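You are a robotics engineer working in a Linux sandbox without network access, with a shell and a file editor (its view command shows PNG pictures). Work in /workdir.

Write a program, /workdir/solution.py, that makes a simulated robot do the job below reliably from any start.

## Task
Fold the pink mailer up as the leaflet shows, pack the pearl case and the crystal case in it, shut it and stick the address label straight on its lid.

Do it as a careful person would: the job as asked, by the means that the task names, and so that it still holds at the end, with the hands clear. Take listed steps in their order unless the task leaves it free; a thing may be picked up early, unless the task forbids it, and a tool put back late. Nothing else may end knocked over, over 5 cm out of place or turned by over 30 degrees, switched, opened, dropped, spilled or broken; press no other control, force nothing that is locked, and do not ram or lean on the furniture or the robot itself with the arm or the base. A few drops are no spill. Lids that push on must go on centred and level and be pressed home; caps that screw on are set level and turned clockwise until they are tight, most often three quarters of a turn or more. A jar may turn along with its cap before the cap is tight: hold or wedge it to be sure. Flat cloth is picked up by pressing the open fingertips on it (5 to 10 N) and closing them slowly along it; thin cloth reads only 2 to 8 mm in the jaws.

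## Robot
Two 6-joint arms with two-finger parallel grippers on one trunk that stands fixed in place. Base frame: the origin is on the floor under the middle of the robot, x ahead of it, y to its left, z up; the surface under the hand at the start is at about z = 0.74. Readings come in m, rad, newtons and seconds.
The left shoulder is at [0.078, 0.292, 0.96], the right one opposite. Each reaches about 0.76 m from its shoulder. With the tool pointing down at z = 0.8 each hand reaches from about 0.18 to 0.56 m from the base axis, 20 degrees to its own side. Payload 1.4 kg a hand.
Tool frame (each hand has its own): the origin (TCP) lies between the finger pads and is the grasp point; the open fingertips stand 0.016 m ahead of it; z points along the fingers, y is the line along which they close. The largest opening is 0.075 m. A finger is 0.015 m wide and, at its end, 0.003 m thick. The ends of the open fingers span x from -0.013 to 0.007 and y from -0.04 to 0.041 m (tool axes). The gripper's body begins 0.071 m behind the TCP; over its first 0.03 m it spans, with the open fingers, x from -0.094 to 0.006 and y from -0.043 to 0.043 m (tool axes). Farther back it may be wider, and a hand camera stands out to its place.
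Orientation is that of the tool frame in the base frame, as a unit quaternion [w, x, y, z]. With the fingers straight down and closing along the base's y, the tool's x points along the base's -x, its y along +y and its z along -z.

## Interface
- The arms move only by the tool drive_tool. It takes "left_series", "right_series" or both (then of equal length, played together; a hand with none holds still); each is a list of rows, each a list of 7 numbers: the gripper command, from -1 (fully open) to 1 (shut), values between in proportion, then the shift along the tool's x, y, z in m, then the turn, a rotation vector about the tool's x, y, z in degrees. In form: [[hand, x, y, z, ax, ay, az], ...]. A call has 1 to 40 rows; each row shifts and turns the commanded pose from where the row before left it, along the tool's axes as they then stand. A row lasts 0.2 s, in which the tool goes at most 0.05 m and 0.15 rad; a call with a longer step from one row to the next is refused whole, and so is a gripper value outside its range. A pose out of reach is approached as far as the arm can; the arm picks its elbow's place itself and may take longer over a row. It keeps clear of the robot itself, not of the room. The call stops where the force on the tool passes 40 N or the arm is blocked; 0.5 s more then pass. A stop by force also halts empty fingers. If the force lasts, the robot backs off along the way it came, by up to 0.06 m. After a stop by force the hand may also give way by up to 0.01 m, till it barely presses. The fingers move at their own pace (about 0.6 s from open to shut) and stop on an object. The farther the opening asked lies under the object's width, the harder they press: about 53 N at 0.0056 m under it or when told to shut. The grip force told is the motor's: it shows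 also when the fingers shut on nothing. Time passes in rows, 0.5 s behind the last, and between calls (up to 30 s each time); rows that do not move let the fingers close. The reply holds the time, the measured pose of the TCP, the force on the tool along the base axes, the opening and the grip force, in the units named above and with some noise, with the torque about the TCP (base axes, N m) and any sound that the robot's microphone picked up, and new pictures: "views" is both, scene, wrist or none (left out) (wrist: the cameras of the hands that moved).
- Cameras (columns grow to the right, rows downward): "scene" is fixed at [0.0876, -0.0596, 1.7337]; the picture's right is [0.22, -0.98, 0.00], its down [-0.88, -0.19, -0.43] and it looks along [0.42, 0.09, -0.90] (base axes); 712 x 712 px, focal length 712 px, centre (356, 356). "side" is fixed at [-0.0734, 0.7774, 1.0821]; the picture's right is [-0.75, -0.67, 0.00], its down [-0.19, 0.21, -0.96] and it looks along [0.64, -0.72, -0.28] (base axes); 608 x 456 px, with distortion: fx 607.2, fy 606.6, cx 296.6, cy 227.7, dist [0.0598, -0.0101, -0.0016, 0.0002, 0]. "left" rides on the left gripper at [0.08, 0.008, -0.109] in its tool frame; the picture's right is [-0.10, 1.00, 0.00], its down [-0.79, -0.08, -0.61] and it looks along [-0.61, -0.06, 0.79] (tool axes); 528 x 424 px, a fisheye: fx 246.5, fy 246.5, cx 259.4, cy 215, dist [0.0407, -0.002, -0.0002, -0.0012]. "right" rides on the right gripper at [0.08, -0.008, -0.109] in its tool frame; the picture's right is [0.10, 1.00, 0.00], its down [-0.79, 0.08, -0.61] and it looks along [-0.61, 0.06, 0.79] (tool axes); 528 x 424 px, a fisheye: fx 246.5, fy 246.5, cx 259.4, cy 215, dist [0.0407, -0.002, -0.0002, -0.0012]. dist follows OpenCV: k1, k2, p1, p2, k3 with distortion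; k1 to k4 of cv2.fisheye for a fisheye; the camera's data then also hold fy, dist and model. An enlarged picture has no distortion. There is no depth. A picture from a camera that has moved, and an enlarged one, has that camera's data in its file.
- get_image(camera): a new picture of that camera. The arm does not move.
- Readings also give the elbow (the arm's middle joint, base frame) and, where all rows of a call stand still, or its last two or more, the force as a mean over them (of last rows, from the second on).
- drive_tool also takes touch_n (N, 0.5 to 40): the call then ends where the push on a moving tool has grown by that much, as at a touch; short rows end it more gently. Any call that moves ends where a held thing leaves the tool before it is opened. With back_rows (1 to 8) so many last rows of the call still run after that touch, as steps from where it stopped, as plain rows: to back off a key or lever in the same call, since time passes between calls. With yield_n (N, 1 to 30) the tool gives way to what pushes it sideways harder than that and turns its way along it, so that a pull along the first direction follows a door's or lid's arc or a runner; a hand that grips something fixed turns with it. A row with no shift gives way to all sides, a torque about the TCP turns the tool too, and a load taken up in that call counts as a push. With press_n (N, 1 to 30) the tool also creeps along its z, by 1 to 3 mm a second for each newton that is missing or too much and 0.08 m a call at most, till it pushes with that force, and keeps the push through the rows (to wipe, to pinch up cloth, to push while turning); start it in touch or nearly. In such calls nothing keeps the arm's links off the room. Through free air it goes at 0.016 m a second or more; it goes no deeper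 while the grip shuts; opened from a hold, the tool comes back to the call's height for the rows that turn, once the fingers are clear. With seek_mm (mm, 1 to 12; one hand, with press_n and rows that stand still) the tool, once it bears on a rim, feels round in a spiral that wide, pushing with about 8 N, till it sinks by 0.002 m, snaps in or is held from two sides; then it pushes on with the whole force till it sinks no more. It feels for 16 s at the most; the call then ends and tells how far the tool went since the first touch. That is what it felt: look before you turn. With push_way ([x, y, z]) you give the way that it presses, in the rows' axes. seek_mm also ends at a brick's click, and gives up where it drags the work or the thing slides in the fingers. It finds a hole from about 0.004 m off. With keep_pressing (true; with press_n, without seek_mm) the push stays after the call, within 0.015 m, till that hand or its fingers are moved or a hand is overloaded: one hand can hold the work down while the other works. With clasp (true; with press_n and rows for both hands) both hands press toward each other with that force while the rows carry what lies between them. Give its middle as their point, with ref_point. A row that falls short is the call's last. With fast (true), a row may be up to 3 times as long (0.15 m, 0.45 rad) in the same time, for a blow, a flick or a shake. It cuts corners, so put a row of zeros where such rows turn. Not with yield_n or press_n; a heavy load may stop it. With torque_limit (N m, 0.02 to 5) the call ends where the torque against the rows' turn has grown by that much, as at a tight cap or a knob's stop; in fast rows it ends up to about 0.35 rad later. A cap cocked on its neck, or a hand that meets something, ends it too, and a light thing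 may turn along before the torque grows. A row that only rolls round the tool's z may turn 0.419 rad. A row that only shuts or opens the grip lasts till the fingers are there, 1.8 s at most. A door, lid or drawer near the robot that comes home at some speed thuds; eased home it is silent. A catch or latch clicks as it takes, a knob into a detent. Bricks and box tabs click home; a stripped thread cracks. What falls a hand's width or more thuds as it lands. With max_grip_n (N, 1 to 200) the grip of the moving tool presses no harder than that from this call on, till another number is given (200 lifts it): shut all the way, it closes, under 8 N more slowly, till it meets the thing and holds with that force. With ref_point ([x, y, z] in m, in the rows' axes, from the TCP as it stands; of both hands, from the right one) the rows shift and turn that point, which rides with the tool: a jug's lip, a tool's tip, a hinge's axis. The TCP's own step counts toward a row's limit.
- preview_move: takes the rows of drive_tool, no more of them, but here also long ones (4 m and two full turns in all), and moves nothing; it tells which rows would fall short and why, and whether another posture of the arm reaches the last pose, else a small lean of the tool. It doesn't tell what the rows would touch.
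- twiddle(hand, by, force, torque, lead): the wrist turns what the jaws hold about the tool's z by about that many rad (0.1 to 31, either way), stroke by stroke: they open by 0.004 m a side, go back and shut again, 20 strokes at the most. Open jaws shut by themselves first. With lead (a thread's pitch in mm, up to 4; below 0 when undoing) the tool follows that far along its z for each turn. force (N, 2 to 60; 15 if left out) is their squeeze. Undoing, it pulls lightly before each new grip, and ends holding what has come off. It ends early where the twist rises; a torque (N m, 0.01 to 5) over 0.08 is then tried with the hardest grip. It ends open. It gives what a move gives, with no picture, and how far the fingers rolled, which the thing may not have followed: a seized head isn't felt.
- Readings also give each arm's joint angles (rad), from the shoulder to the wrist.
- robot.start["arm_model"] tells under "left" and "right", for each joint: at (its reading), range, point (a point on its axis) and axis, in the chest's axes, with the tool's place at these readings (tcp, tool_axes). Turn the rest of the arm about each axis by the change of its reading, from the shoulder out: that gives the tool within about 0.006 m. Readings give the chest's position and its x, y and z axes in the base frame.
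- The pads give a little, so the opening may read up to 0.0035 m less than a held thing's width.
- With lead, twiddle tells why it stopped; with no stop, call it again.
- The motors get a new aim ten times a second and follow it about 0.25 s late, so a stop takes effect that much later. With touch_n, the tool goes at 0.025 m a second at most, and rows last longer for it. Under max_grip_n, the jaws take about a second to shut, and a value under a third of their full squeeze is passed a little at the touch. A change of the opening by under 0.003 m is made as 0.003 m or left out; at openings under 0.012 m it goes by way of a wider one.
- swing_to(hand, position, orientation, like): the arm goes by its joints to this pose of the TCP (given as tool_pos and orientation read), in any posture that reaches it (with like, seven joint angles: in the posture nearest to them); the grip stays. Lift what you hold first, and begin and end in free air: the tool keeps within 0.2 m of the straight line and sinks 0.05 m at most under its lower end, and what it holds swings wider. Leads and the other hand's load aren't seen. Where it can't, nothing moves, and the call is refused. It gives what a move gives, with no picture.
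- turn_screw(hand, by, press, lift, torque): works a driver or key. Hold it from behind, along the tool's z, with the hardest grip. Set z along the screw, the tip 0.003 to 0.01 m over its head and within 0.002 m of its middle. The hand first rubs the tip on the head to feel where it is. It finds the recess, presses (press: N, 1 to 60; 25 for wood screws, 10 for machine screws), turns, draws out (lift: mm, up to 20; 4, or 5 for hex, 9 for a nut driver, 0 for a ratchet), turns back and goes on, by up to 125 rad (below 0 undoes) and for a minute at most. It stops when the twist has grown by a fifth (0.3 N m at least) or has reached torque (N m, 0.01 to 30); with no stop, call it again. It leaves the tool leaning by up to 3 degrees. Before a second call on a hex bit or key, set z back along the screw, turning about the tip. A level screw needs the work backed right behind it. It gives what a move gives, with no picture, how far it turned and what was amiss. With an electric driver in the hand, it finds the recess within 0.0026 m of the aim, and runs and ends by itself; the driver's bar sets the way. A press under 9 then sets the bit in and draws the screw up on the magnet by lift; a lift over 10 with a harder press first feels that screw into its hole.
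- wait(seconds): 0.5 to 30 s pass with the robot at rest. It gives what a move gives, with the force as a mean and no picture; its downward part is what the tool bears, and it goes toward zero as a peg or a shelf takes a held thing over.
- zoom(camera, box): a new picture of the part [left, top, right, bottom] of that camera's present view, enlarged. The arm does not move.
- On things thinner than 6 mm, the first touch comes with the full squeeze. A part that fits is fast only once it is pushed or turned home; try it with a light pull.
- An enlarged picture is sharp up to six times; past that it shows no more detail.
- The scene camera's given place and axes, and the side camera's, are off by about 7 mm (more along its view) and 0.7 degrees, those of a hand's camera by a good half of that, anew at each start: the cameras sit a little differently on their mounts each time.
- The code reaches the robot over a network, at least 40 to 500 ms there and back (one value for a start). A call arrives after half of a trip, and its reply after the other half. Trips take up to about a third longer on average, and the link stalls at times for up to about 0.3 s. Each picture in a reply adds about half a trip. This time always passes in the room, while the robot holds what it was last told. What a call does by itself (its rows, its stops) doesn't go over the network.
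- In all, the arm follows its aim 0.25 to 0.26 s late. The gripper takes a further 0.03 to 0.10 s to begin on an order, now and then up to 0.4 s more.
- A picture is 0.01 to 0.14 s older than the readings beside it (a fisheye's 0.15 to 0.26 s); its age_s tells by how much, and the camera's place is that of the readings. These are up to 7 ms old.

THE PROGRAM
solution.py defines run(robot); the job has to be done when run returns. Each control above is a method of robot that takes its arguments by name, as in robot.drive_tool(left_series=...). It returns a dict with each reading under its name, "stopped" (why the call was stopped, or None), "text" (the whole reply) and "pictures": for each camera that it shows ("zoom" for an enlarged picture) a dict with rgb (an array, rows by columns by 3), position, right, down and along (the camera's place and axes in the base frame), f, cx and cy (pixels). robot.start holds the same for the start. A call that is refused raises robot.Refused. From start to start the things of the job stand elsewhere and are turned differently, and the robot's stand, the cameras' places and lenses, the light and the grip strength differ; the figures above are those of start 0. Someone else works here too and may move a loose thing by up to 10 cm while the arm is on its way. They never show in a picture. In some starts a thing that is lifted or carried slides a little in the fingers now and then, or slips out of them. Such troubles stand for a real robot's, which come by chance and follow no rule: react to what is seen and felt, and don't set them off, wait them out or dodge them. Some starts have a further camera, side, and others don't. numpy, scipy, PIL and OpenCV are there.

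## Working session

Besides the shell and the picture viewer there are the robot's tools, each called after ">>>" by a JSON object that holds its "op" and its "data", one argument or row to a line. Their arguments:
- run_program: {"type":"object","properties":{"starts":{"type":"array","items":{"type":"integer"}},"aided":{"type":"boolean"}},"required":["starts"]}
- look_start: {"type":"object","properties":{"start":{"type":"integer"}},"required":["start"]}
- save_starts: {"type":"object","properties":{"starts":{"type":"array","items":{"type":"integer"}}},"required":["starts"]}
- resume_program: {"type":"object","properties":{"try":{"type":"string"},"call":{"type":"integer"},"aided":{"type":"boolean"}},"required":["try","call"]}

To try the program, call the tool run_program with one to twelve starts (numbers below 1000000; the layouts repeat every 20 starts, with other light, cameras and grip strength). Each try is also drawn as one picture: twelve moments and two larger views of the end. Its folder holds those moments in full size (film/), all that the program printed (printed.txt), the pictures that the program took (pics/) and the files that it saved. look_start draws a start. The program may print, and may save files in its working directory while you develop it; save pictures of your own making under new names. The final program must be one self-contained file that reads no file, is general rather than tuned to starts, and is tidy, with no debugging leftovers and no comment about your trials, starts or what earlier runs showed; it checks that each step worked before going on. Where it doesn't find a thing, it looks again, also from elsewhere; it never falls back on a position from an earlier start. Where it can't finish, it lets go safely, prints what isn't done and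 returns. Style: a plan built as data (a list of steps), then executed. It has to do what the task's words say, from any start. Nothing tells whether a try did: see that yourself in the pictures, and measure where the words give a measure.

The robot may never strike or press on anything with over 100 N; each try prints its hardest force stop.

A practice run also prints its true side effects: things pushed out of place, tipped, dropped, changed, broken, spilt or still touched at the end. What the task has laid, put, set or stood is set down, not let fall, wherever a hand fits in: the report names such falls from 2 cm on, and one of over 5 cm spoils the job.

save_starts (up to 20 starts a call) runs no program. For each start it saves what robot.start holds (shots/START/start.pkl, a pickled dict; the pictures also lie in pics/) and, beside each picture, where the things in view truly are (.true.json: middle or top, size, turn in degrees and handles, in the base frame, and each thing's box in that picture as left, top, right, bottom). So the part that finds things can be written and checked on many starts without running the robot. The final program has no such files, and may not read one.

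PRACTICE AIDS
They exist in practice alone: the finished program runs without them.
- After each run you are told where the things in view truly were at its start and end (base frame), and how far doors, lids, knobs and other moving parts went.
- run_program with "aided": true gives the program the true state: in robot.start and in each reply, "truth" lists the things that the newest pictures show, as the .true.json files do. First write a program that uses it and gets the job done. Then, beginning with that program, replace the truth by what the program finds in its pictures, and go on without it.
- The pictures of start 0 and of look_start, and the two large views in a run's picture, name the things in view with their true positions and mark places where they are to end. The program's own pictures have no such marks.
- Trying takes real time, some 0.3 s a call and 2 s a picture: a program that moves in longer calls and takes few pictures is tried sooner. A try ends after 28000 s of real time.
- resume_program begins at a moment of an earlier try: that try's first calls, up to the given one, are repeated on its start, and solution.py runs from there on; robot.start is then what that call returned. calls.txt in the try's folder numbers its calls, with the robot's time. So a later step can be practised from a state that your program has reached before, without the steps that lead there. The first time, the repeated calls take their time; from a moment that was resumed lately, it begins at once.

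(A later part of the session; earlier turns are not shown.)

```bash
cd /workdir/dev; cat m_moves.py
```

```text
# ---------------------------------------------------------------- moves, as data in a thing's own frame

Move = namedtuple('Move', 'verb hand aims options')
NONE = np.zeros(3)


def aim(point, axes, gap=0.0, finger=NONE, force=NONE, rows=1):
    """An aim given in mm. With `finger`, the point is for the fingertip on that side; `force` is what it pushes with."""
    offset = axes[:, 1] * np.sign(axes[:, 1] @ finger) * gap / 2000
    return Aim(np.asarray(point) / 1000 - offset, axes, gap / 1000, push(force, offset), rows)


def pointing(body, tilt=0.0, lean=0.0):
    """A stance in the mailer's frame; its directions are counted from the mailer's y, toward its left."""
    return stance(body + 90, tilt, lean + 90)


def approach(hand, goal, by='mailer'):
    """Through free air, round whatever is in the way; from there the hand's camera checks where this thing is."""
    return Move('approach', hand, [goal], {'by': by})


def go(hand, *aims, **options):
    """Straight from aim to aim."""
    return Move('go', hand, aims, options)


def leave(hand, *aims, **options):
    """Like go; then the hand is free and returns to its lookout."""
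    return Move('leave', hand, aims, options)


def spare(hand, *aims):
    """Aims that are not gone to, but for which there has to be room."""
    return Move('spare', hand, aims, {})


def held(hand, name, width):
    """The fingers should now have a thing of this width (mm) between them."""
    return Move('held', hand, (), {'name': name, 'width': width / 1000})


def sticky(hand):
    """From here on the label may stick to this hand's fingers."""
    return Move('sticky', hand, (), {})


def bearing(hand):
    """The hand should now bear on something where it was aimed."""
    return Move('bearing', hand, (), {})


def keep(hand):
    """This hand's hold on the card is to outlast the step and any trouble."""
    return Move('keep', hand, (), {})


def expect(fact, otherwise):
    return Move('expect', None, (), {'fact': fact, 'otherwise': otherwise})


def hold(seconds=7):
    """A crease takes its set while it is held."""
    return Move('hold', None, (), {'seconds': seconds})


def look(**bent):
    """Find the mailer anew; the keywords tell which creases should have changed, and to what."""
    return Move('look', None, (), {'bent': {name.replace('_', ' '): angle for name, angle in bent.items()}})


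def creased(bent):
    """Wherever the moves end from here on, the creases will spring back to about these angles."""
    return Move('creased', None, (), {'bent': bent})


def crease(name, along):
    """A point of a flat flap's crease, the way the flap runs from there, and its length."""
    _, start, way, outline = PANELS[name]
    out = np.array([*way, 0.0])
    point = np.array([*start, 1.6]) + np.abs(np.cross(out, UP)) * along
    return point, out, ((np.array(outline) - start) @ way).max()


def if_small(deviation, most):
    """A felt deviation, or none if it is too large to be one, as when the moves are only rehearsed."""
    return deviation * (abs(deviation) < most)


def rest_angle(held):
    """Where a crease springs back to after it was held at this angle."""
    return 0.65 * (held - 12)


# ---------------------------------------------------------------- folding the tray

def flip(job, hand, name, along, body, most):
    """Lift a flat flap: one fingertip bears on the card inside the crease, the other on the flap's edge, and the hand rolls."""
    hinge, out, length = crease(name, along)
    press, squeezed, most = 18, 0.03, most - int(np.clip(job.angles[name], 0, 13))

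    def axes(angle):
        return turn(np.cross(out, UP), angle) @ pointing(body)

    def heel(height, force=0, rows=1):
        return aim(hinge + out * (length + 2.5) + (height - 1.6) * UP, axes(-2), length + 9.5, out, rows=rows)._replace(
            push=push(-force * UP, -0.008 * out))

    def toe(angle, force, opened=0, height=0, rows=1):
        span = inset * np.cos(np.radians(angle)) + np.sqrt(length ** 2 - (inset * np.sin(np.radians(angle))) ** 2) - angle / 30
        one = aim(spot + height * UP, axes(angle), span + opened, -out, -force * UP, rows)
        return one if opened else one._replace(gap=squeezed)

    inset, spot = 7, hinge - 7 * out
    yield spare(hand, toe(most + 2, 0, 1))
    yield approach(hand, heel(60))
    yield go(hand, heel(4), rest=2, settle=True)
    yield go(hand, heel(0, rows=2), heel(0, press), rest=1)
    yield go(hand, Aim(gap=squeezed), *[toe(a, press, rows=2) for a in (-2, -1.5, -1, -0.5)], rest=2, max_grip_n=7)
    inset += if_small(1000 * job.rig.gap(hand) - length - inset, 18)
    spot = hinge + out * (if_small((1000 * job.fingertip(hand) - hinge) @ out - (length - inset) / 2, 9) - inset)
    yield go(hand, *[toe(a, press) for a in (0, 1, *np.linspace(2, most, most // 3))], rest=1)
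    yield hold(5)
    yield go(hand, toe(most / 2, 0.6 * press), swing=0.08)
    yield leave(hand, toe(most / 2, 0, 10, 3, 3), toe(most / 2, 0, 10, 60), max_grip_n=200)


def sweep(job, hand, name, along, body, lean, gap, last, pin_at, pin_axes, force):
    """Get under a lifted flap and lay it over while the other hand pins the base: with the shut fingers, or with one finger's pad."""
    hinge, out, length = crease(name, along)
    axes, steep, thick = turn(np.cross(out, UP), -lean) @ pointing(body), (90 if gap else 101) - lean, 0.8 if gap else 2.5
    first, rest, helper = np.clip(job.angles[name], 6, 90), rest_angle(last), OTHER[hand]

    def way(angle):
        return out * np.cos(np.radians(angle)) + UP * np.sin(np.radians(angle))

    def at(angle, off=0, force=0, height=0, rows=1):
        edge, face = hinge - PIVOT * UP + length * way(angle), max(angle, steep)
        depth = np.interp(angle, [35, 70], [min(length * way(first)[2] - gap / 25, 12), 12])
        return aim(edge - depth * way(face) - (thick + off) * way(face + 90) + height * UP, axes, gap, out, force * way(face + 90), rows)

    def pin(height, force=0, rows=1):
        return aim((*pin_at, height), pin_axes, force=-force * UP, rows=rows)

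    yield approach(hand, at(first, 6, 0, 50))
    yield approach(helper, pin(85))
    yield go(helper, pin(6), pin(1.6, rows=2), pin(1.6, 14), rest=1)
    yield go(hand, at(first, 6), rest=1)
    yield go(hand, at(first, 0, force, rows=3), *[at(a, 0, force) for a in (*np.arange(first + 5, last, 5), last)], rest=2)
    yield hold()
    yield go(hand, *[at(a, 2) for a in np.linspace(last, rest - 5, 7)], at(rest - 5, 8), at(rest - 5, 10, 0, 55), rest=1)
    yield leave(helper, pin(1.6), pin(90))
    yield leave(hand)


def front_grip(hand, gap, height=0, force=0, rows=1):
    """An aim on the raised front wall, near this hand's end of it."""
    side = SIDE[hand]
    point = on_panel('front', (side * 42, -76.6 - height, PIVOT), {'front': 90})
    return aim(point, pointing(side * 90, 32, -side * 90), gap, force=-force * UP, rows=rows)


def take_front(hand):
    yield approach(hand, front_grip(hand, 32, 55))
    yield go(hand, front_grip(hand, 32), rest=1)
    yield go(hand, front_grip(hand, 0), rest=2, max_grip_n=30)
    yield go(hand, front_grip(hand, 0, force=4))


def steady_front(job):
    """Have the left hand hold the front wall, for the lid's weight tips the blank while the back wall is half up."""
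    if job.kept != 'left':
        yield from take_front('left')
        yield keep('left')
        yield look()


def release_front(hand):
    yield leave(hand, Aim(push=FREE), Aim(gap=0.024, rows=3), front_grip(hand, 24, 70))


def round_corner(hand, corner, inward, angle, off=0, force=0, rise=0, rows=1):
    """An aim that leads a flap round its upright crease at `corner` with one finger, the other one behind its wall."""
    side, c, s = SIDE[hand], np.cos(np.radians(angle)), np.sin(np.radians(angle))
    normal = -side * s * X + c * inward
    point = corner + side * (30 * c + 6) * X + (30 * s - 4 * np.clip(3 * c, 0, 1)) * inward + rise * UP - (1 + off) * normal
    gap = min(60, (point - corner) @ inward + 1.3 + np.interp(angle, [90, 135], [14, 0])) if angle > 60 else 45
    return aim(point, pointing(side * 90, 38, -side * 90), gap, inward, force * normal, rows)


def fold_front_ear(job, hand):
    def at(*how, **more):
        return round_corner(hand, np.array([SIDE[hand] * 89.4, -54, 23]), Y, *how, **more)

    yield from take_front(OTHER[hand])
    yield approach(hand, at(0, 18, rise=55))
    yield go(hand, at(0, 18), rest=1)
    yield go(hand, *[at(a, 0, np.interp(a, [0, 110, 135], [0.4, 1, 0])) for a in range(0, 136, 9)], rest=1)
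    yield go(hand, at(150, rows=2), at(163, rows=2)._replace(gap=0.012), rest=2)
    yield hold()
    yield go(hand, *[at(a, 1, rows=2) for a in (150, 130, 110, 95)], at(92, 6), at(92, 6, rise=50), rest=1)
    yield from release_front(OTHER[hand])
    yield leave(hand)


def ear_grip(wall, lean, gap, force=0, height=0, out=0, rows=1):
    """An aim on the right back ear, by which the right hand turns the back wall; `out` swings the ear outward."""
    point = on_panel('right back ear', (110.4, 78, PIVOT), {'back': wall, 'right back ear': 90 - out})
    return aim(point + height * UP, turn(UP, out) @ pointing(0, lean, 180), gap, force=-force * UP, rows=rows)


def turn_back(first, last):
    yield approach('right', ear_grip(first, -8, 26, height=50))
    yield go('right', ear_grip(first, -8, 26), rest=1, settle=True)
    yield go('right', ear_grip(first, -8, 0), rest=3, max_grip_n=200)
    yield go('right', *[ear_grip(a, a - first - 8, 0, 3) for a in np.linspace(first, last, 13)], rest=2)


def lift_back(job):
    """The first part of the back wall's way, which is more than the wrist can turn at once."""
    first = job.angles['back']
    yield from steady_front(job)
    yield from turn_back(first, 66)
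    yield hold()
    yield go('right', *[ear_grip(a, a - first - 8, 0, 1) for a in np.linspace(66, 35, 5)], rest=1)
    yield leave('right', ear_grip(35, 27 - first, 20, rows=3), ear_grip(35, 27 - first, 20, height=60))


def roll_side(job, hand, steadying=lambda firmly: ()):
    """Raise a side wall, roll its inner wall over the ears and press the tabs home; `steadying` gives the other hand's moves."""
    side, slid = SIDE[hand], 0

    def rolling(x, z, tilt, gap):
        return aim((side * x + slid, 12, z), turn(Y, side * tilt) @ pointing(0, 40, 180), gap, -side * X)

    def pressing(spin, lean, tilt, gap, x, y, z, force=0):
        return aim((side * x + slid, y, z), turn(Y, side * tilt) @ pointing(side * spin, lean, 180), gap, side * X + Y, -force * UP)

    def roll(*stations, rest=1, **options):
        return go(hand, *[rolling(*s) for s in stations], step=0.007, swing=0.07, rest=rest, **options)

    def press(*stations, rest=1):
        return go(hand, *[pressing(*s) for s in stations], step=0.005, swing=0.06, rest=rest)

    climb = [(0, 41, 0, 14, 92.8, 12, 42), (20, 41, 3, 20, 95, 15, 46), (40, 38, 8, 30, 96, 21, 51), (55, 33, 14, 40, 94.5, 27, 55),
             (70, 29, 22, 48, 93, 32, 57), (79, 28, 30, 50, 92.5, 35, 58.5, 0.5)]
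    if job.angles[f'{hand} outer'] < 20:
        yield approach(hand, rolling(212, 70, 45, 0))
        yield roll((210, 7, 45, 0))
        yield roll((196, 8, 45, 0), (192, 22, 45, 0), (185, 38, 45, 0), (168, 62, 45, 20), (154, 75, 45, 40), (138, 86, 45, 58),
                   (104, 98, 45, 72), (70, 97, 45, 66))
        yield roll((58, 79, 45, 57))
    else:       # a wall that has sprung back is stood up by the outer finger alone
        yield approach(hand, rolling(140, 125, 50, 72))
        yield roll((118, 78, 50, 72), (50, 78, 50, 72))
    yield creased({f'{hand} outer': 51, f'{hand} top': 36, f'{hand} inner': 72})
    yield roll((58, 62, 45, 55))        # closing in on the inner wall's crease spares the top's, which must not give way first
    yield roll((62, 48, 38, 43))
    yield roll((64, 38, 28, 34))
    yield roll((70, 30, 14, 24))
    for farther in (0, 2, -1.5):
        yield roll((78, 24, 4, 18), (81, 14, 0, 16))
        yield roll((86, 14, 0, 6), rest=4, max_grip_n=20)
        yield hold()
        slid += if_small(1000 * job.fingertip(hand)[0] - side * (88 - farther) - slid, 11)
        yield roll((82, 16, 0, 14))
        yield press(*climb[:3])
        yield press(*climb[3:])
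        # the far fingertip bears on the wall's top, the near one swings the tabs out over their slots
        yield press((84, 28, 30, 50, 87.5, 37, 59.5, 1), (84, 28, 30, 50, 87.5, 37, 59.5, 4))
        yield press((80, 27, 14, 54, 88.5, 39, 59, 4), (78, 27, 3, 58, 89, 39, 59, 4), rest=2)
        yield press((80, 27, -4, 58, 89, 39, 59, 4), (84, 27, -7, 58, 89, 39, 59, 4), rest=2)
        for force in (10, 15, 18):
            yield press((84, 27, -7, 58, 89, 39, 58, force), rest=2)
            if not latched(job):
                yield from steadying(False)
            if latched(job):
                yield press((84, 27, -7, 58, 89, 39, 59, 2), (77, 27, -4, 58, 88, 39, 58))
                return (yield leave(hand, pressing(74, 27, 0, 58, 85, 36, 100), step=0.005))
        yield press((84, 27, -7, 58, 89, 39, 59, 4), (80, 27, 14, 54, 88.5, 39, 59, 4))
        yield from steadying(True)
        yield press((79, 28, 30, 50, 99, 35, 58.5), *climb[-2::-1])
        yield bearing(hand)
    yield leave(hand, rolling(70, 50, 10, 44), rolling(70, 105, 10, 44), step=0.01)
    yield expect(latched(job), f'the {hand} wall has not clicked home')


def latched(job):
    """Whether two tabs have been heard to click home in this step."""
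    return job.rig.clicks >= 2


def lock_left(job):
    """Stand the back wall up and keep it there till the left side wall has caught its ear."""
    def steadying(firmly):      # held firmly, the back wall leans in, which keeps the tabs from going home
        yield go('right', ear_grip(91 if firmly else 85, lean, 0, 6 if firmly else 2, out=27), rest=2)

    if job.kept == 'right':
        lean = np.degrees(np.arccos(-job.busy['right'].axes[2, 2]))
    else:
        first = np.clip(job.angles['back'], 25, 83)
        lean = 83 - first
        yield from steady_front(job)
        yield from turn_back(first, 91)
        yield go('right', ear_grip(91, lean, 0, 6))
        yield keep('right')
        yield from release_front('left')
    yield go('right', ear_grip(91, lean, 0, 6, out=14), ear_grip(91, lean, 0, 6, out=27), rest=1)
    yield look(back=91, right_back_ear=63)
    if not latched(job):
        yield from roll_side(job, 'left', steadying)
    yield go('right', *[ear_grip(91, lean, 0, 3, out=a) for a in (18, 9, 0, -8)], rest=1)
    last = ear_grip(91, lean, 16, out=-8, rows=3)
    yield leave('right', last, Aim(last.tip - 0.02 * last.axes[:, 2] + 0.065 * UP))


def lock_right(job):
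    def pin(height, force=0, rows=1):
        return aim((-74.7, 0, 58.1 + height), turn(Y, -62) @ pointing(-90), 40, force=-force * UP, rows=rows)

    def ears(x, height):
        return aim((x, 0, height), pointing(90, 38, -90), 44)

    yield approach('left', pin(35))
    yield go('left', pin(4), pin(-2, rows=2), pin(0, 10), rest=1)
    yield bearing('left')
    if job.angles['right outer'] < 20:      # an ear that stands out would stop the wall
        yield approach('right', ears(116, 70))
        yield go('right', ears(116, 22), ears(100, 22), ears(86, 22), rest=2)
        yield leave('right', ears(108, 22), ears(116, 70))
    yield from roll_side(job, 'right')
    yield leave('left', pin(0), pin(80))


# ---------------------------------------------------------------- folding the lid and shutting it

def fold_wing(job, hand, tight=23):
    side, helper = SIDE[hand], OTHER[hand]
    axes = pointing(-side * 90, 38, side * 90)

    def lid(gap, back, rows=1):
        return aim(np.array([-side * 45, 53.4, 128]) - back * axes[:, 2], axes, gap, rows=rows)

    def at(*how, **more):
        return round_corner(hand, np.array([side * 82.4, 53.4, 122]), -Y, *how, **more)

    yield approach(helper, lid(36, 105))
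    yield go(helper, lid(36, 0), rest=1, settle=True)
    yield go(helper, lid(0, 0), rest=2, max_grip_n=30)
    yield approach(hand, at(0, 10, rise=50))
    yield go(hand, at(0, 10), rest=1)
    yield go(hand, *[at(a, 0, np.interp(a, [0, 110, 135], [0.3, 1.5, 0])) for a in range(0, 136, 9)], rest=1)
    yield go(hand, aim((side * 40, 54.2, 122), at(0).axes, tight, Y, rows=4), rest=2)
    yield hold()
    yield leave(hand, *[at(a, 1, rows=2) for a in (135, 120, 105, 92, 82)], at(78, 6), at(78, 6, rise=45))
    yield leave(helper, lid(30, 0, 3), lid(30, 105))


def on_ridge(height, force=0, rows=1):
    """An aim for the left hand's upper fingertip on the locked left wall, where it pins the tray."""
    return aim((-88.5 - 0.7 * max(height - 5, 0), 0, 57 + height), turn(Y, -35) @ pointing(0), 12, X, -force * UP, rows)


def pin_ridge():
    yield approach('left', on_ridge(43))
    yield go('left', on_ridge(5), rest=1, settle=True)
    yield go('left', on_ridge(-3.5, rows=3), on_ridge(-2, 5, 2), on_ridge(0, 18), rest=1)
    yield bearing('left')


def unpin_ridge():
    yield leave('left', on_ridge(0), on_ridge(63))


def fold_tuck(job):
    """Pinch the tuck flap down to its crease and turn it while the lid leans back."""
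    def at(lid, tuck, gap, along=9, aside=0, rows=1):
        point = on_panel('tuck', (25 + aside, 207.3 + along, PIVOT), {'back': 89.4, 'lid': lid, 'tuck': tuck})
        return aim(point, turn(X, lid + tuck) @ pointing(90, 20, -90), gap, rows=rows)

    lid, tuck = job.angles['lid'], job.angles['tuck']
    yield from pin_ridge()
    yield approach('right', at(lid, tuck, 36, 20, 95))
    yield go('right', at(lid, tuck, 36, 20), at(lid, tuck, 36), rest=1, settle=True)
    yield go('right', at(lid, tuck, 0), rest=2, max_grip_n=40)
    yield go('right', *[at(*stage) for stage in np.linspace((lid, tuck, 0, 9), (-30, 106, 0, 5), 18)], rest=1)
    yield hold()
    yield leave('right', *[at(*stage) for stage in np.linspace((-30, 106, 0, 5), (-9, 58, 0, 5), 6)],
                at(-9, 58, 24, 5, rows=3), at(-9, 58, 24, 40, 20), at(-9, 58, 24, 45, 100))
    yield from unpin_ridge()


def shut(job):
    """Bring the lid down with the far fingertip while the near one curls the tuck flap in behind the front wall."""
    def on(panel, along, lid, tuck=0):
        return on_panel(panel, (25, PANELS[panel][1][1] + along, 0), {'back': 91, 'lid': lid, 'tuck': tuck})

    def spanning(lid, along, near, force=NONE, rows=1):
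        far = on('lid', along, lid)
        span = far - near
        load = 110 * np.radians(0.5 * lid + 10) * (lid > 0) / along * turn(X, lid) @ -Y
        axes = turn(X, np.degrees(np.arctan2(span[2], span[1]))) @ pointing(90, 10, -90)
        return aim((far + near) / 2 + UP, axes, min(np.linalg.norm(span), 75), rows=rows)._replace(
            push=push(load, span / 2000) + push(force, -span / 2000))

    def both(lid, tuck, along, out):
        return spanning(lid, along, on('tuck', out, lid, tuck), 87 * np.radians(max(tuck - 62, 0)) / out * turn(X, lid + tuck) @ -Y)

    def one(lid, along, lean=0, gap=75, rows=1):
        return spanning(lid, along, on('lid', along, lid) - gap * (turn(X, lean) @ Y), rows=rows)

    def slowly(*aims, step=0.004):
        return go('right', *aims, step=step, rest=2)

    begin, end = one(np.clip(job.angles['lid'], -15, 0) - 21, 88), one(90, 80)
    yield from pin_ridge()
    yield approach('right', begin._replace(tip=begin.tip + (0.11, 0, 0.035)))
    yield slowly(begin._replace(tip=begin.tip + 0.035 * UP), begin, step=0.03)
    yield slowly(*[one(a, np.interp(a, [-15, 45], [80, 72]), np.interp(a, [0, 45], [0, -18])) for a in range(-15, 46, 5)], step=0.01)
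    yield slowly(one(45, 72, -18, 54, 3), both(45, 62, 70, 35), step=0.006)
    yield slowly(*[both(*stage) for stage in np.linspace((45, 62, 70, 35), (47, 120, 67, 33), 11)[1:]], step=0.006)
    yield slowly(both(60, 117, 67, 31))
    yield slowly(both(66, 115, 67, 30))
    yield slowly(both(75, 112, 67, 28))
    yield slowly(one(76, 68, 25, 36), one(76, 68, 8, 36))
    yield slowly(one(77, 70, 5, 50), one(78, 76, 3, 72))
    yield slowly(one(85, 80), end)
    for force in (3, 6):
        yield slowly(end._replace(push=push(-force * UP, 0.0375 * Y)))
    yield leave('right', end._replace(push=FREE), Aim(end.tip + 0.07 * UP), step=0.01)
    yield from unpin_ridge()
```

```bash
cd /workdir/runs/126_start100; ls pics | grep png | sed -n '/^4[0-3]/p' | tr '\n' ' '; python3 - <<'E'
from PIL import Image
import glob
fs=['pics/446_left.png','pics/457_left.png','pics/548_left.png','pics/442_left.png','pics/443_zoom.png','pics/444_zoom.png']
ims=[Image.open(f).convert('RGB').resize((600,480)) for f in fs]
o=Image.new('RGB',(1800,960))
for i,m in enumerate(ims): o.paste(m,(600*(i%3),480*(i//3)))
o.save('/tmp/a.png')
E
cat /workdir/dev/bld; ls /workdir/dev; sed -n 1,200p /workdir/dev/y_dev.py
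```

```text
400_left.png 401_zoom.png 402_zoom.png 404_left.png 405_zoom.png 406_zoom.png 408_left.png 437_left.png 438_zoom.png 439_zoom.png #!/usr/bin/env python3
"""bld [-r RUN STEP] [-s STOP] extra.py ... : build dev solution from parts ([a-x]_*.py) + extras; prints the resume call"""
import sys,glob,os,pickle,base64,zlib,py_compile,re
os.chdir('/workdir/dev'); a=sys.argv[1:]; res='None'; stop=99
while a and a[0] in('-r','-s'):
    if a[0]=='-r':
        run=glob.glob('/workdir/runs/'+a[1]+'*')[0]; raw=open(f'{run}/ck_{int(a[2]):02d}.pkl','rb').read(); res=repr(base64.b64encode(zlib.compress(raw)).decode())
        print('resume: try',os.path.basename(run),'call',pickle.loads(raw)[2]); a=a[3:]
    else: stop=int(a[1]); a=a[2:]
parts=[f for f in sorted(glob.glob('[a-s]_*.py'))]
src=''.join(open(f).read() for f in parts+['y_dev.py']+a)+f'\nSTOP={stop}\nRESUME={res}\n'
compile(src,'solution.py','exec'); open('/workdir/solution.py','w').write(src); print('built',len(src))
a_core.py
aims.pkl
ap
attic
b_rig.py
beam.pkl
bld
c_flat.py
clr.py
d_cal.py
dry
dryall
e_card.py
ed.py
exp1.py
f_see.py
fin
fl.py
g_room.py
lg
lk.py
lk2.py
lk3.py
lk4.py
looks.py
m_moves.py
mem.py
mont
n_cases.py
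off.py
p_job.py
seg
sm
snap
snaps
t1.py
t10.py
t11.py
t12.py
t13.py
t14.py
t15.py
t16.py
t17.py
t18.py
t19.py
t2.py
t20.py
t21.py
t22.py
t23.py
t24.py
t25.py
t26.py
t27.py
t28.py
t29.py
t3.py
t30.py
t31.py
t32.py
t4.py
t5.py
t6.py
t7.py
t8.py
t9.py
t_bm.py
t_fd.py
t_tr.py
t_v.py
vl.py
x_cal2.py
x_exp.py
x_f1.py
x_flip.py
x_lk2.py
x_lk3.py
x_lk4.py
x_lock.py
x_p3.py
x_peel.py
x_peel2.py
x_peel3.py
x_prev.py
x_split.py
x_t1.py
x_tr.py
x_truth.py
y_dev.py

# ================================================================ dev harness
import pickle, os, traceback, sys, base64, zlib, time
np.set_printoptions(precision=4,suppress=True,linewidth=220)
_LOG=[None]; _P=[None]; DRY=globals().get('DRY'); VERB=[1]
def log(*a):
    if _LOG[0] is None: _LOG[0]=open('log.txt','a')
    print(f'[{_P[0].n if _P[0] else 0}]',*a,file=_LOG[0],flush=True)
def pname(n): return n.replace('pink mailer ','').replace(' wall top',' top').replace(' wall','').replace('lid wing','wing').replace(' flap','').replace('pink ','')
class Proxy:
    def __init__(s,r,n=0): s.r=r; s.n=n; s.start=r.start; s.Refused=r.Refused; s.T={}; s.seen={}; s.eat(r.start)
    def eat(s,rep):
        for t in rep.get('truth',[]): s.T[pname(t['name'])]=t; s.seen[pname(t['name'])]=s.n
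    def __getattr__(s,k):
        f=getattr(s.r,k)
        def g(**kw):
            s.n+=1; rep=f(**kw); s.eat(rep)
            extra=[l for l in rep['text'].split('\n') if l and not l.startswith(('left_','right_','time','chest','left joints','right joints','stops so far'))]
            if k=='drive_tool' and (extra or rep['stopped']): log('  !!',str(extra)[:200])
            return rep
        return g
def short(n): return ''.join(w[0] for w in n.split()) if n!='tuck' else 'tk'
def tpose(n): t=_P[0].T[n]; return np.array([*t['centre'][:2],t['yaw']],float)
def tang(since): return {n:t['now'] for n,t in _P[0].T.items() if 'now' in t and _P[0].seen[n]>=since}
def fa(A): return ' '.join(f'{short(n)}={a:.0f}' for n,a in sorted(A.items()) if abs(a)>1.5)
def both(job,tag=''):
    if 'mailer' not in job.poses: return
    o,a=placed(job.poses['mailer']); m=_P[0].T.get('mailer'); out=[]; f=lambda v,n=0:','.join(f'{x:.{n}f}' for x in v)
    for h in [h for h in job.busy if job.busy[h]]:
        p,R=job.rig.where(h); out.append(f"{h[0].upper()} {f(a.T@(p-o)*1000)} e {f(a.T@(p-job.rig.aim[h].tip)*1000)} F {f(a.T@job.rig.force(h),1)} g{job.rig.gap(h)*1000:.0f}")
    ap=apart(job.rig.arms,{h:job.rig.aim[h][:3] for h in HANDS})
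    log('    .',tag,' | '.join(out),f'apart {ap*1000:.0f}' if ap<0.03 else '','|',m and f"box {f(a.T@(np.array(m['centre'])-o)*1000)} {wrap(m['yaw']-job.poses['mailer'][2]):.0f} t{m['tilt']}",fa({n:a for n,a in tang(_P[0].n-1).items() if abs(a-SHOWN.get(n,0))>1.5 and not SHOWN.update({n:a})}))
_go=Job.go; SHOWN={}
def go_(s,h,aims,**k):
    try: _go(s,h,aims,**k)
    finally: both(s,h[0])
Job.go=go_
_see=Rig.see
def see_(s,name,*a,**k):
    v=_see(s,name,*a,**k)
    if v: v.call=_P[0].n; v.name=name
    return v
Rig.see=see_
def meta(v): return {k:x for k,x in v.__dict__.items() if k in('position','axes','focal','centre','model','dist','size','call','name')}
def record(kind,job,views,**more):
    A=tang(min([v.call for v in views]+[_P[0].n]))
    pickle.dump(dict(kind=kind,views=[meta(v) for v in views],pose=job.poses['mailer'],angles=dict(job.angles),tangles=A,truth={n:t for n,t in _P[0].T.items() if 'now' not in t},busy=list(job.busy),step=STEP[0],**more),open('looks.pkl','ab')); return A
def terr(n,p,per=360):
    n={'label':'address label'}.get(n,n)
    if n not in _P[0].T or p is None: return '?'
    e=p-tpose(n); return f'{e[0]*1000:.0f},{e[1]*1000:.0f},{wrap(e[2],per):.1f}'
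def log_look(s,views,bent,pose,A,q):
    T=record('look',s,views,bent=bent); d=pose-s.poses['mailer']
    log('  look',f'{pose[0]*1000:.0f},{pose[1]*1000:.0f},{pose[2]:.0f} d{d[0]*1000:.0f},{d[1]*1000:.0f},{d[2]:.0f} e{terr("mailer",pose)} q{q:.2f}',' '.join(f"{short(n)}={A[n]:.0f}"+(f"/{T[n]:.0f}" if abs(A[n]-T.get(n,A[n]))>2.5 else '') for n in A if n in bent or abs(A[n]-T.get(n,A[n]))>4 or abs(A[n]-s.angles[n])>6))
def log_glance(s,h,name,view,shift,q):
    record('glance',s,[view],name=name,at=s.poses[name],tip=s.rig.aim[h].tip)
    log('  g'+h[0].upper(),','.join(f'{x:.1f}' for x in placed(s.poses[name])[1].T@shift*1000),f'q{q:.2f}')
def log_locate(s,views,name,pose,q):
    record('locate',s,views,name=name); log('  at',name[:5],f'n{len(views)} e{terr(name,pose,360 if name=="label" else 180)} q{q:.2f}')
def log_case(s,views,name,fit):
    record('case',s,views,name=name,at=fit[0]); o,a=placed(s.poses['mailer']); p=a.T@(placed(fit[0])[0]-o)*1000
    log('  in',name[:5],f'{p[0]:.0f},{p[1]:.0f},{wrap(fit[0][2]-s.poses["mailer"][2],180):.1f} e{terr(name,fit[0],180)} q{fit[1]:.2f}')
def log_way(h,room,best):
    if room.min()<min(0.002,room[0]-0.002,room[-1]-0.002): log('  note way',h[0],f'{room.min()*1000:.0f} at {room.argmin()}/{len(room)} ends {room[0]*1000:.0f} {room[-1]*1000:.0f} b{best}')
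def dump(job,i):
    r=job.rig.robot; job.rig.robot=None
    d=job.__dict__|{'pinch':job.pinch and tuple(job.pinch),'busy':{h:tuple(a) for h,a in job.busy.items()},'room':job.room and {k:(tuple(v) if k=='feeder' else (v*1000).clip(-120,120).round().astype(np.int8)) for k,v in job.room.__dict__.items()},'rig':job.rig.__dict__|{'barred':0,'arms':{h:a.__dict__ for h,a in job.rig.arms.items()},'aim':{h:tuple(a) for h,a in job.rig.aim.items()},'lenses':{k:{a:b for a,b in v.__dict__.items() if a!='colours'}|{'rgb':None} for k,v in job.rig.lenses.items()}}}
    pickle.dump((d,i,r.n,r.T),open(f'ck_{i:02d}.pkl','wb')); job.rig.robot=r
def make(cls,d): o=cls.__new__(cls); o.__dict__.update(d); return o
def restore(d,robot):
    job=make(Job,{'seat':None,'seen':d['angles'],'locked':{h for h in HANDS if d['angles'][h+' top']==89.7}}|d);  job.kept=d.get('kept','left' if d['busy'] else None); job.pinch=job.pinch and Pinch(*job.pinch); job.rig=make(Rig,d['rig']|{'barred':{h:[] for h in HANDS}}); job.rig.arms={h:make(Arm,{'shoulder':a['foot']}|a) for h,a in d['rig']['arms'].items()}; job.rig.robot=robot
    job.rig.aim={h:Aim(*a) for h,a in job.rig.aim.items()}; job.busy={h:Aim(*a) for h,a in job.busy.items()}; job.rig.lenses={k:make(View,v) for k,v in job.rig.lenses.items()}
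    job.room=d['room'] and make(Room,{k:(Block(*v) if k=='feeder' else v/1000.) for k,v in d['room'].items()}); return job
STEP=[0]
def run(robot):
    first=0
    if RESUME:
        d,first,n,T=pickle.loads(zlib.decompress(base64.b64decode(RESUME))); _P[0]=robot=Proxy(robot,n); robot.seen=dict.fromkeys(T,0)|robot.seen; robot.T=T|robot.T; job=restore(d,robot)
    else:
        _P[0]=robot=Proxy(robot); job=Job(robot)
    try:
        for i,(name,fn,*args) in enumerate(PLAN):
            if i<first: continue
            if i>=STOP: break
            STEP[0]=i; log('=== step',i,name,f'cpu {time.process_time():.0f} mb {__import__("resource").getrusage(0).ru_maxrss//1024}'); ok=not attempt(job,fn,*args)
            if not ok: log('GIVEN UP'); attempt(job,let_go); return
            dump(job,i+1)
        log('END OK')
    except Exception:
        t=traceback.format_exc().split('\n'); log('Traceback',' < '.join(l.strip()[18:].split(', ',1)[-1] for l in t[::-1] if l.startswith('  File'))[:190],t[-2])
```

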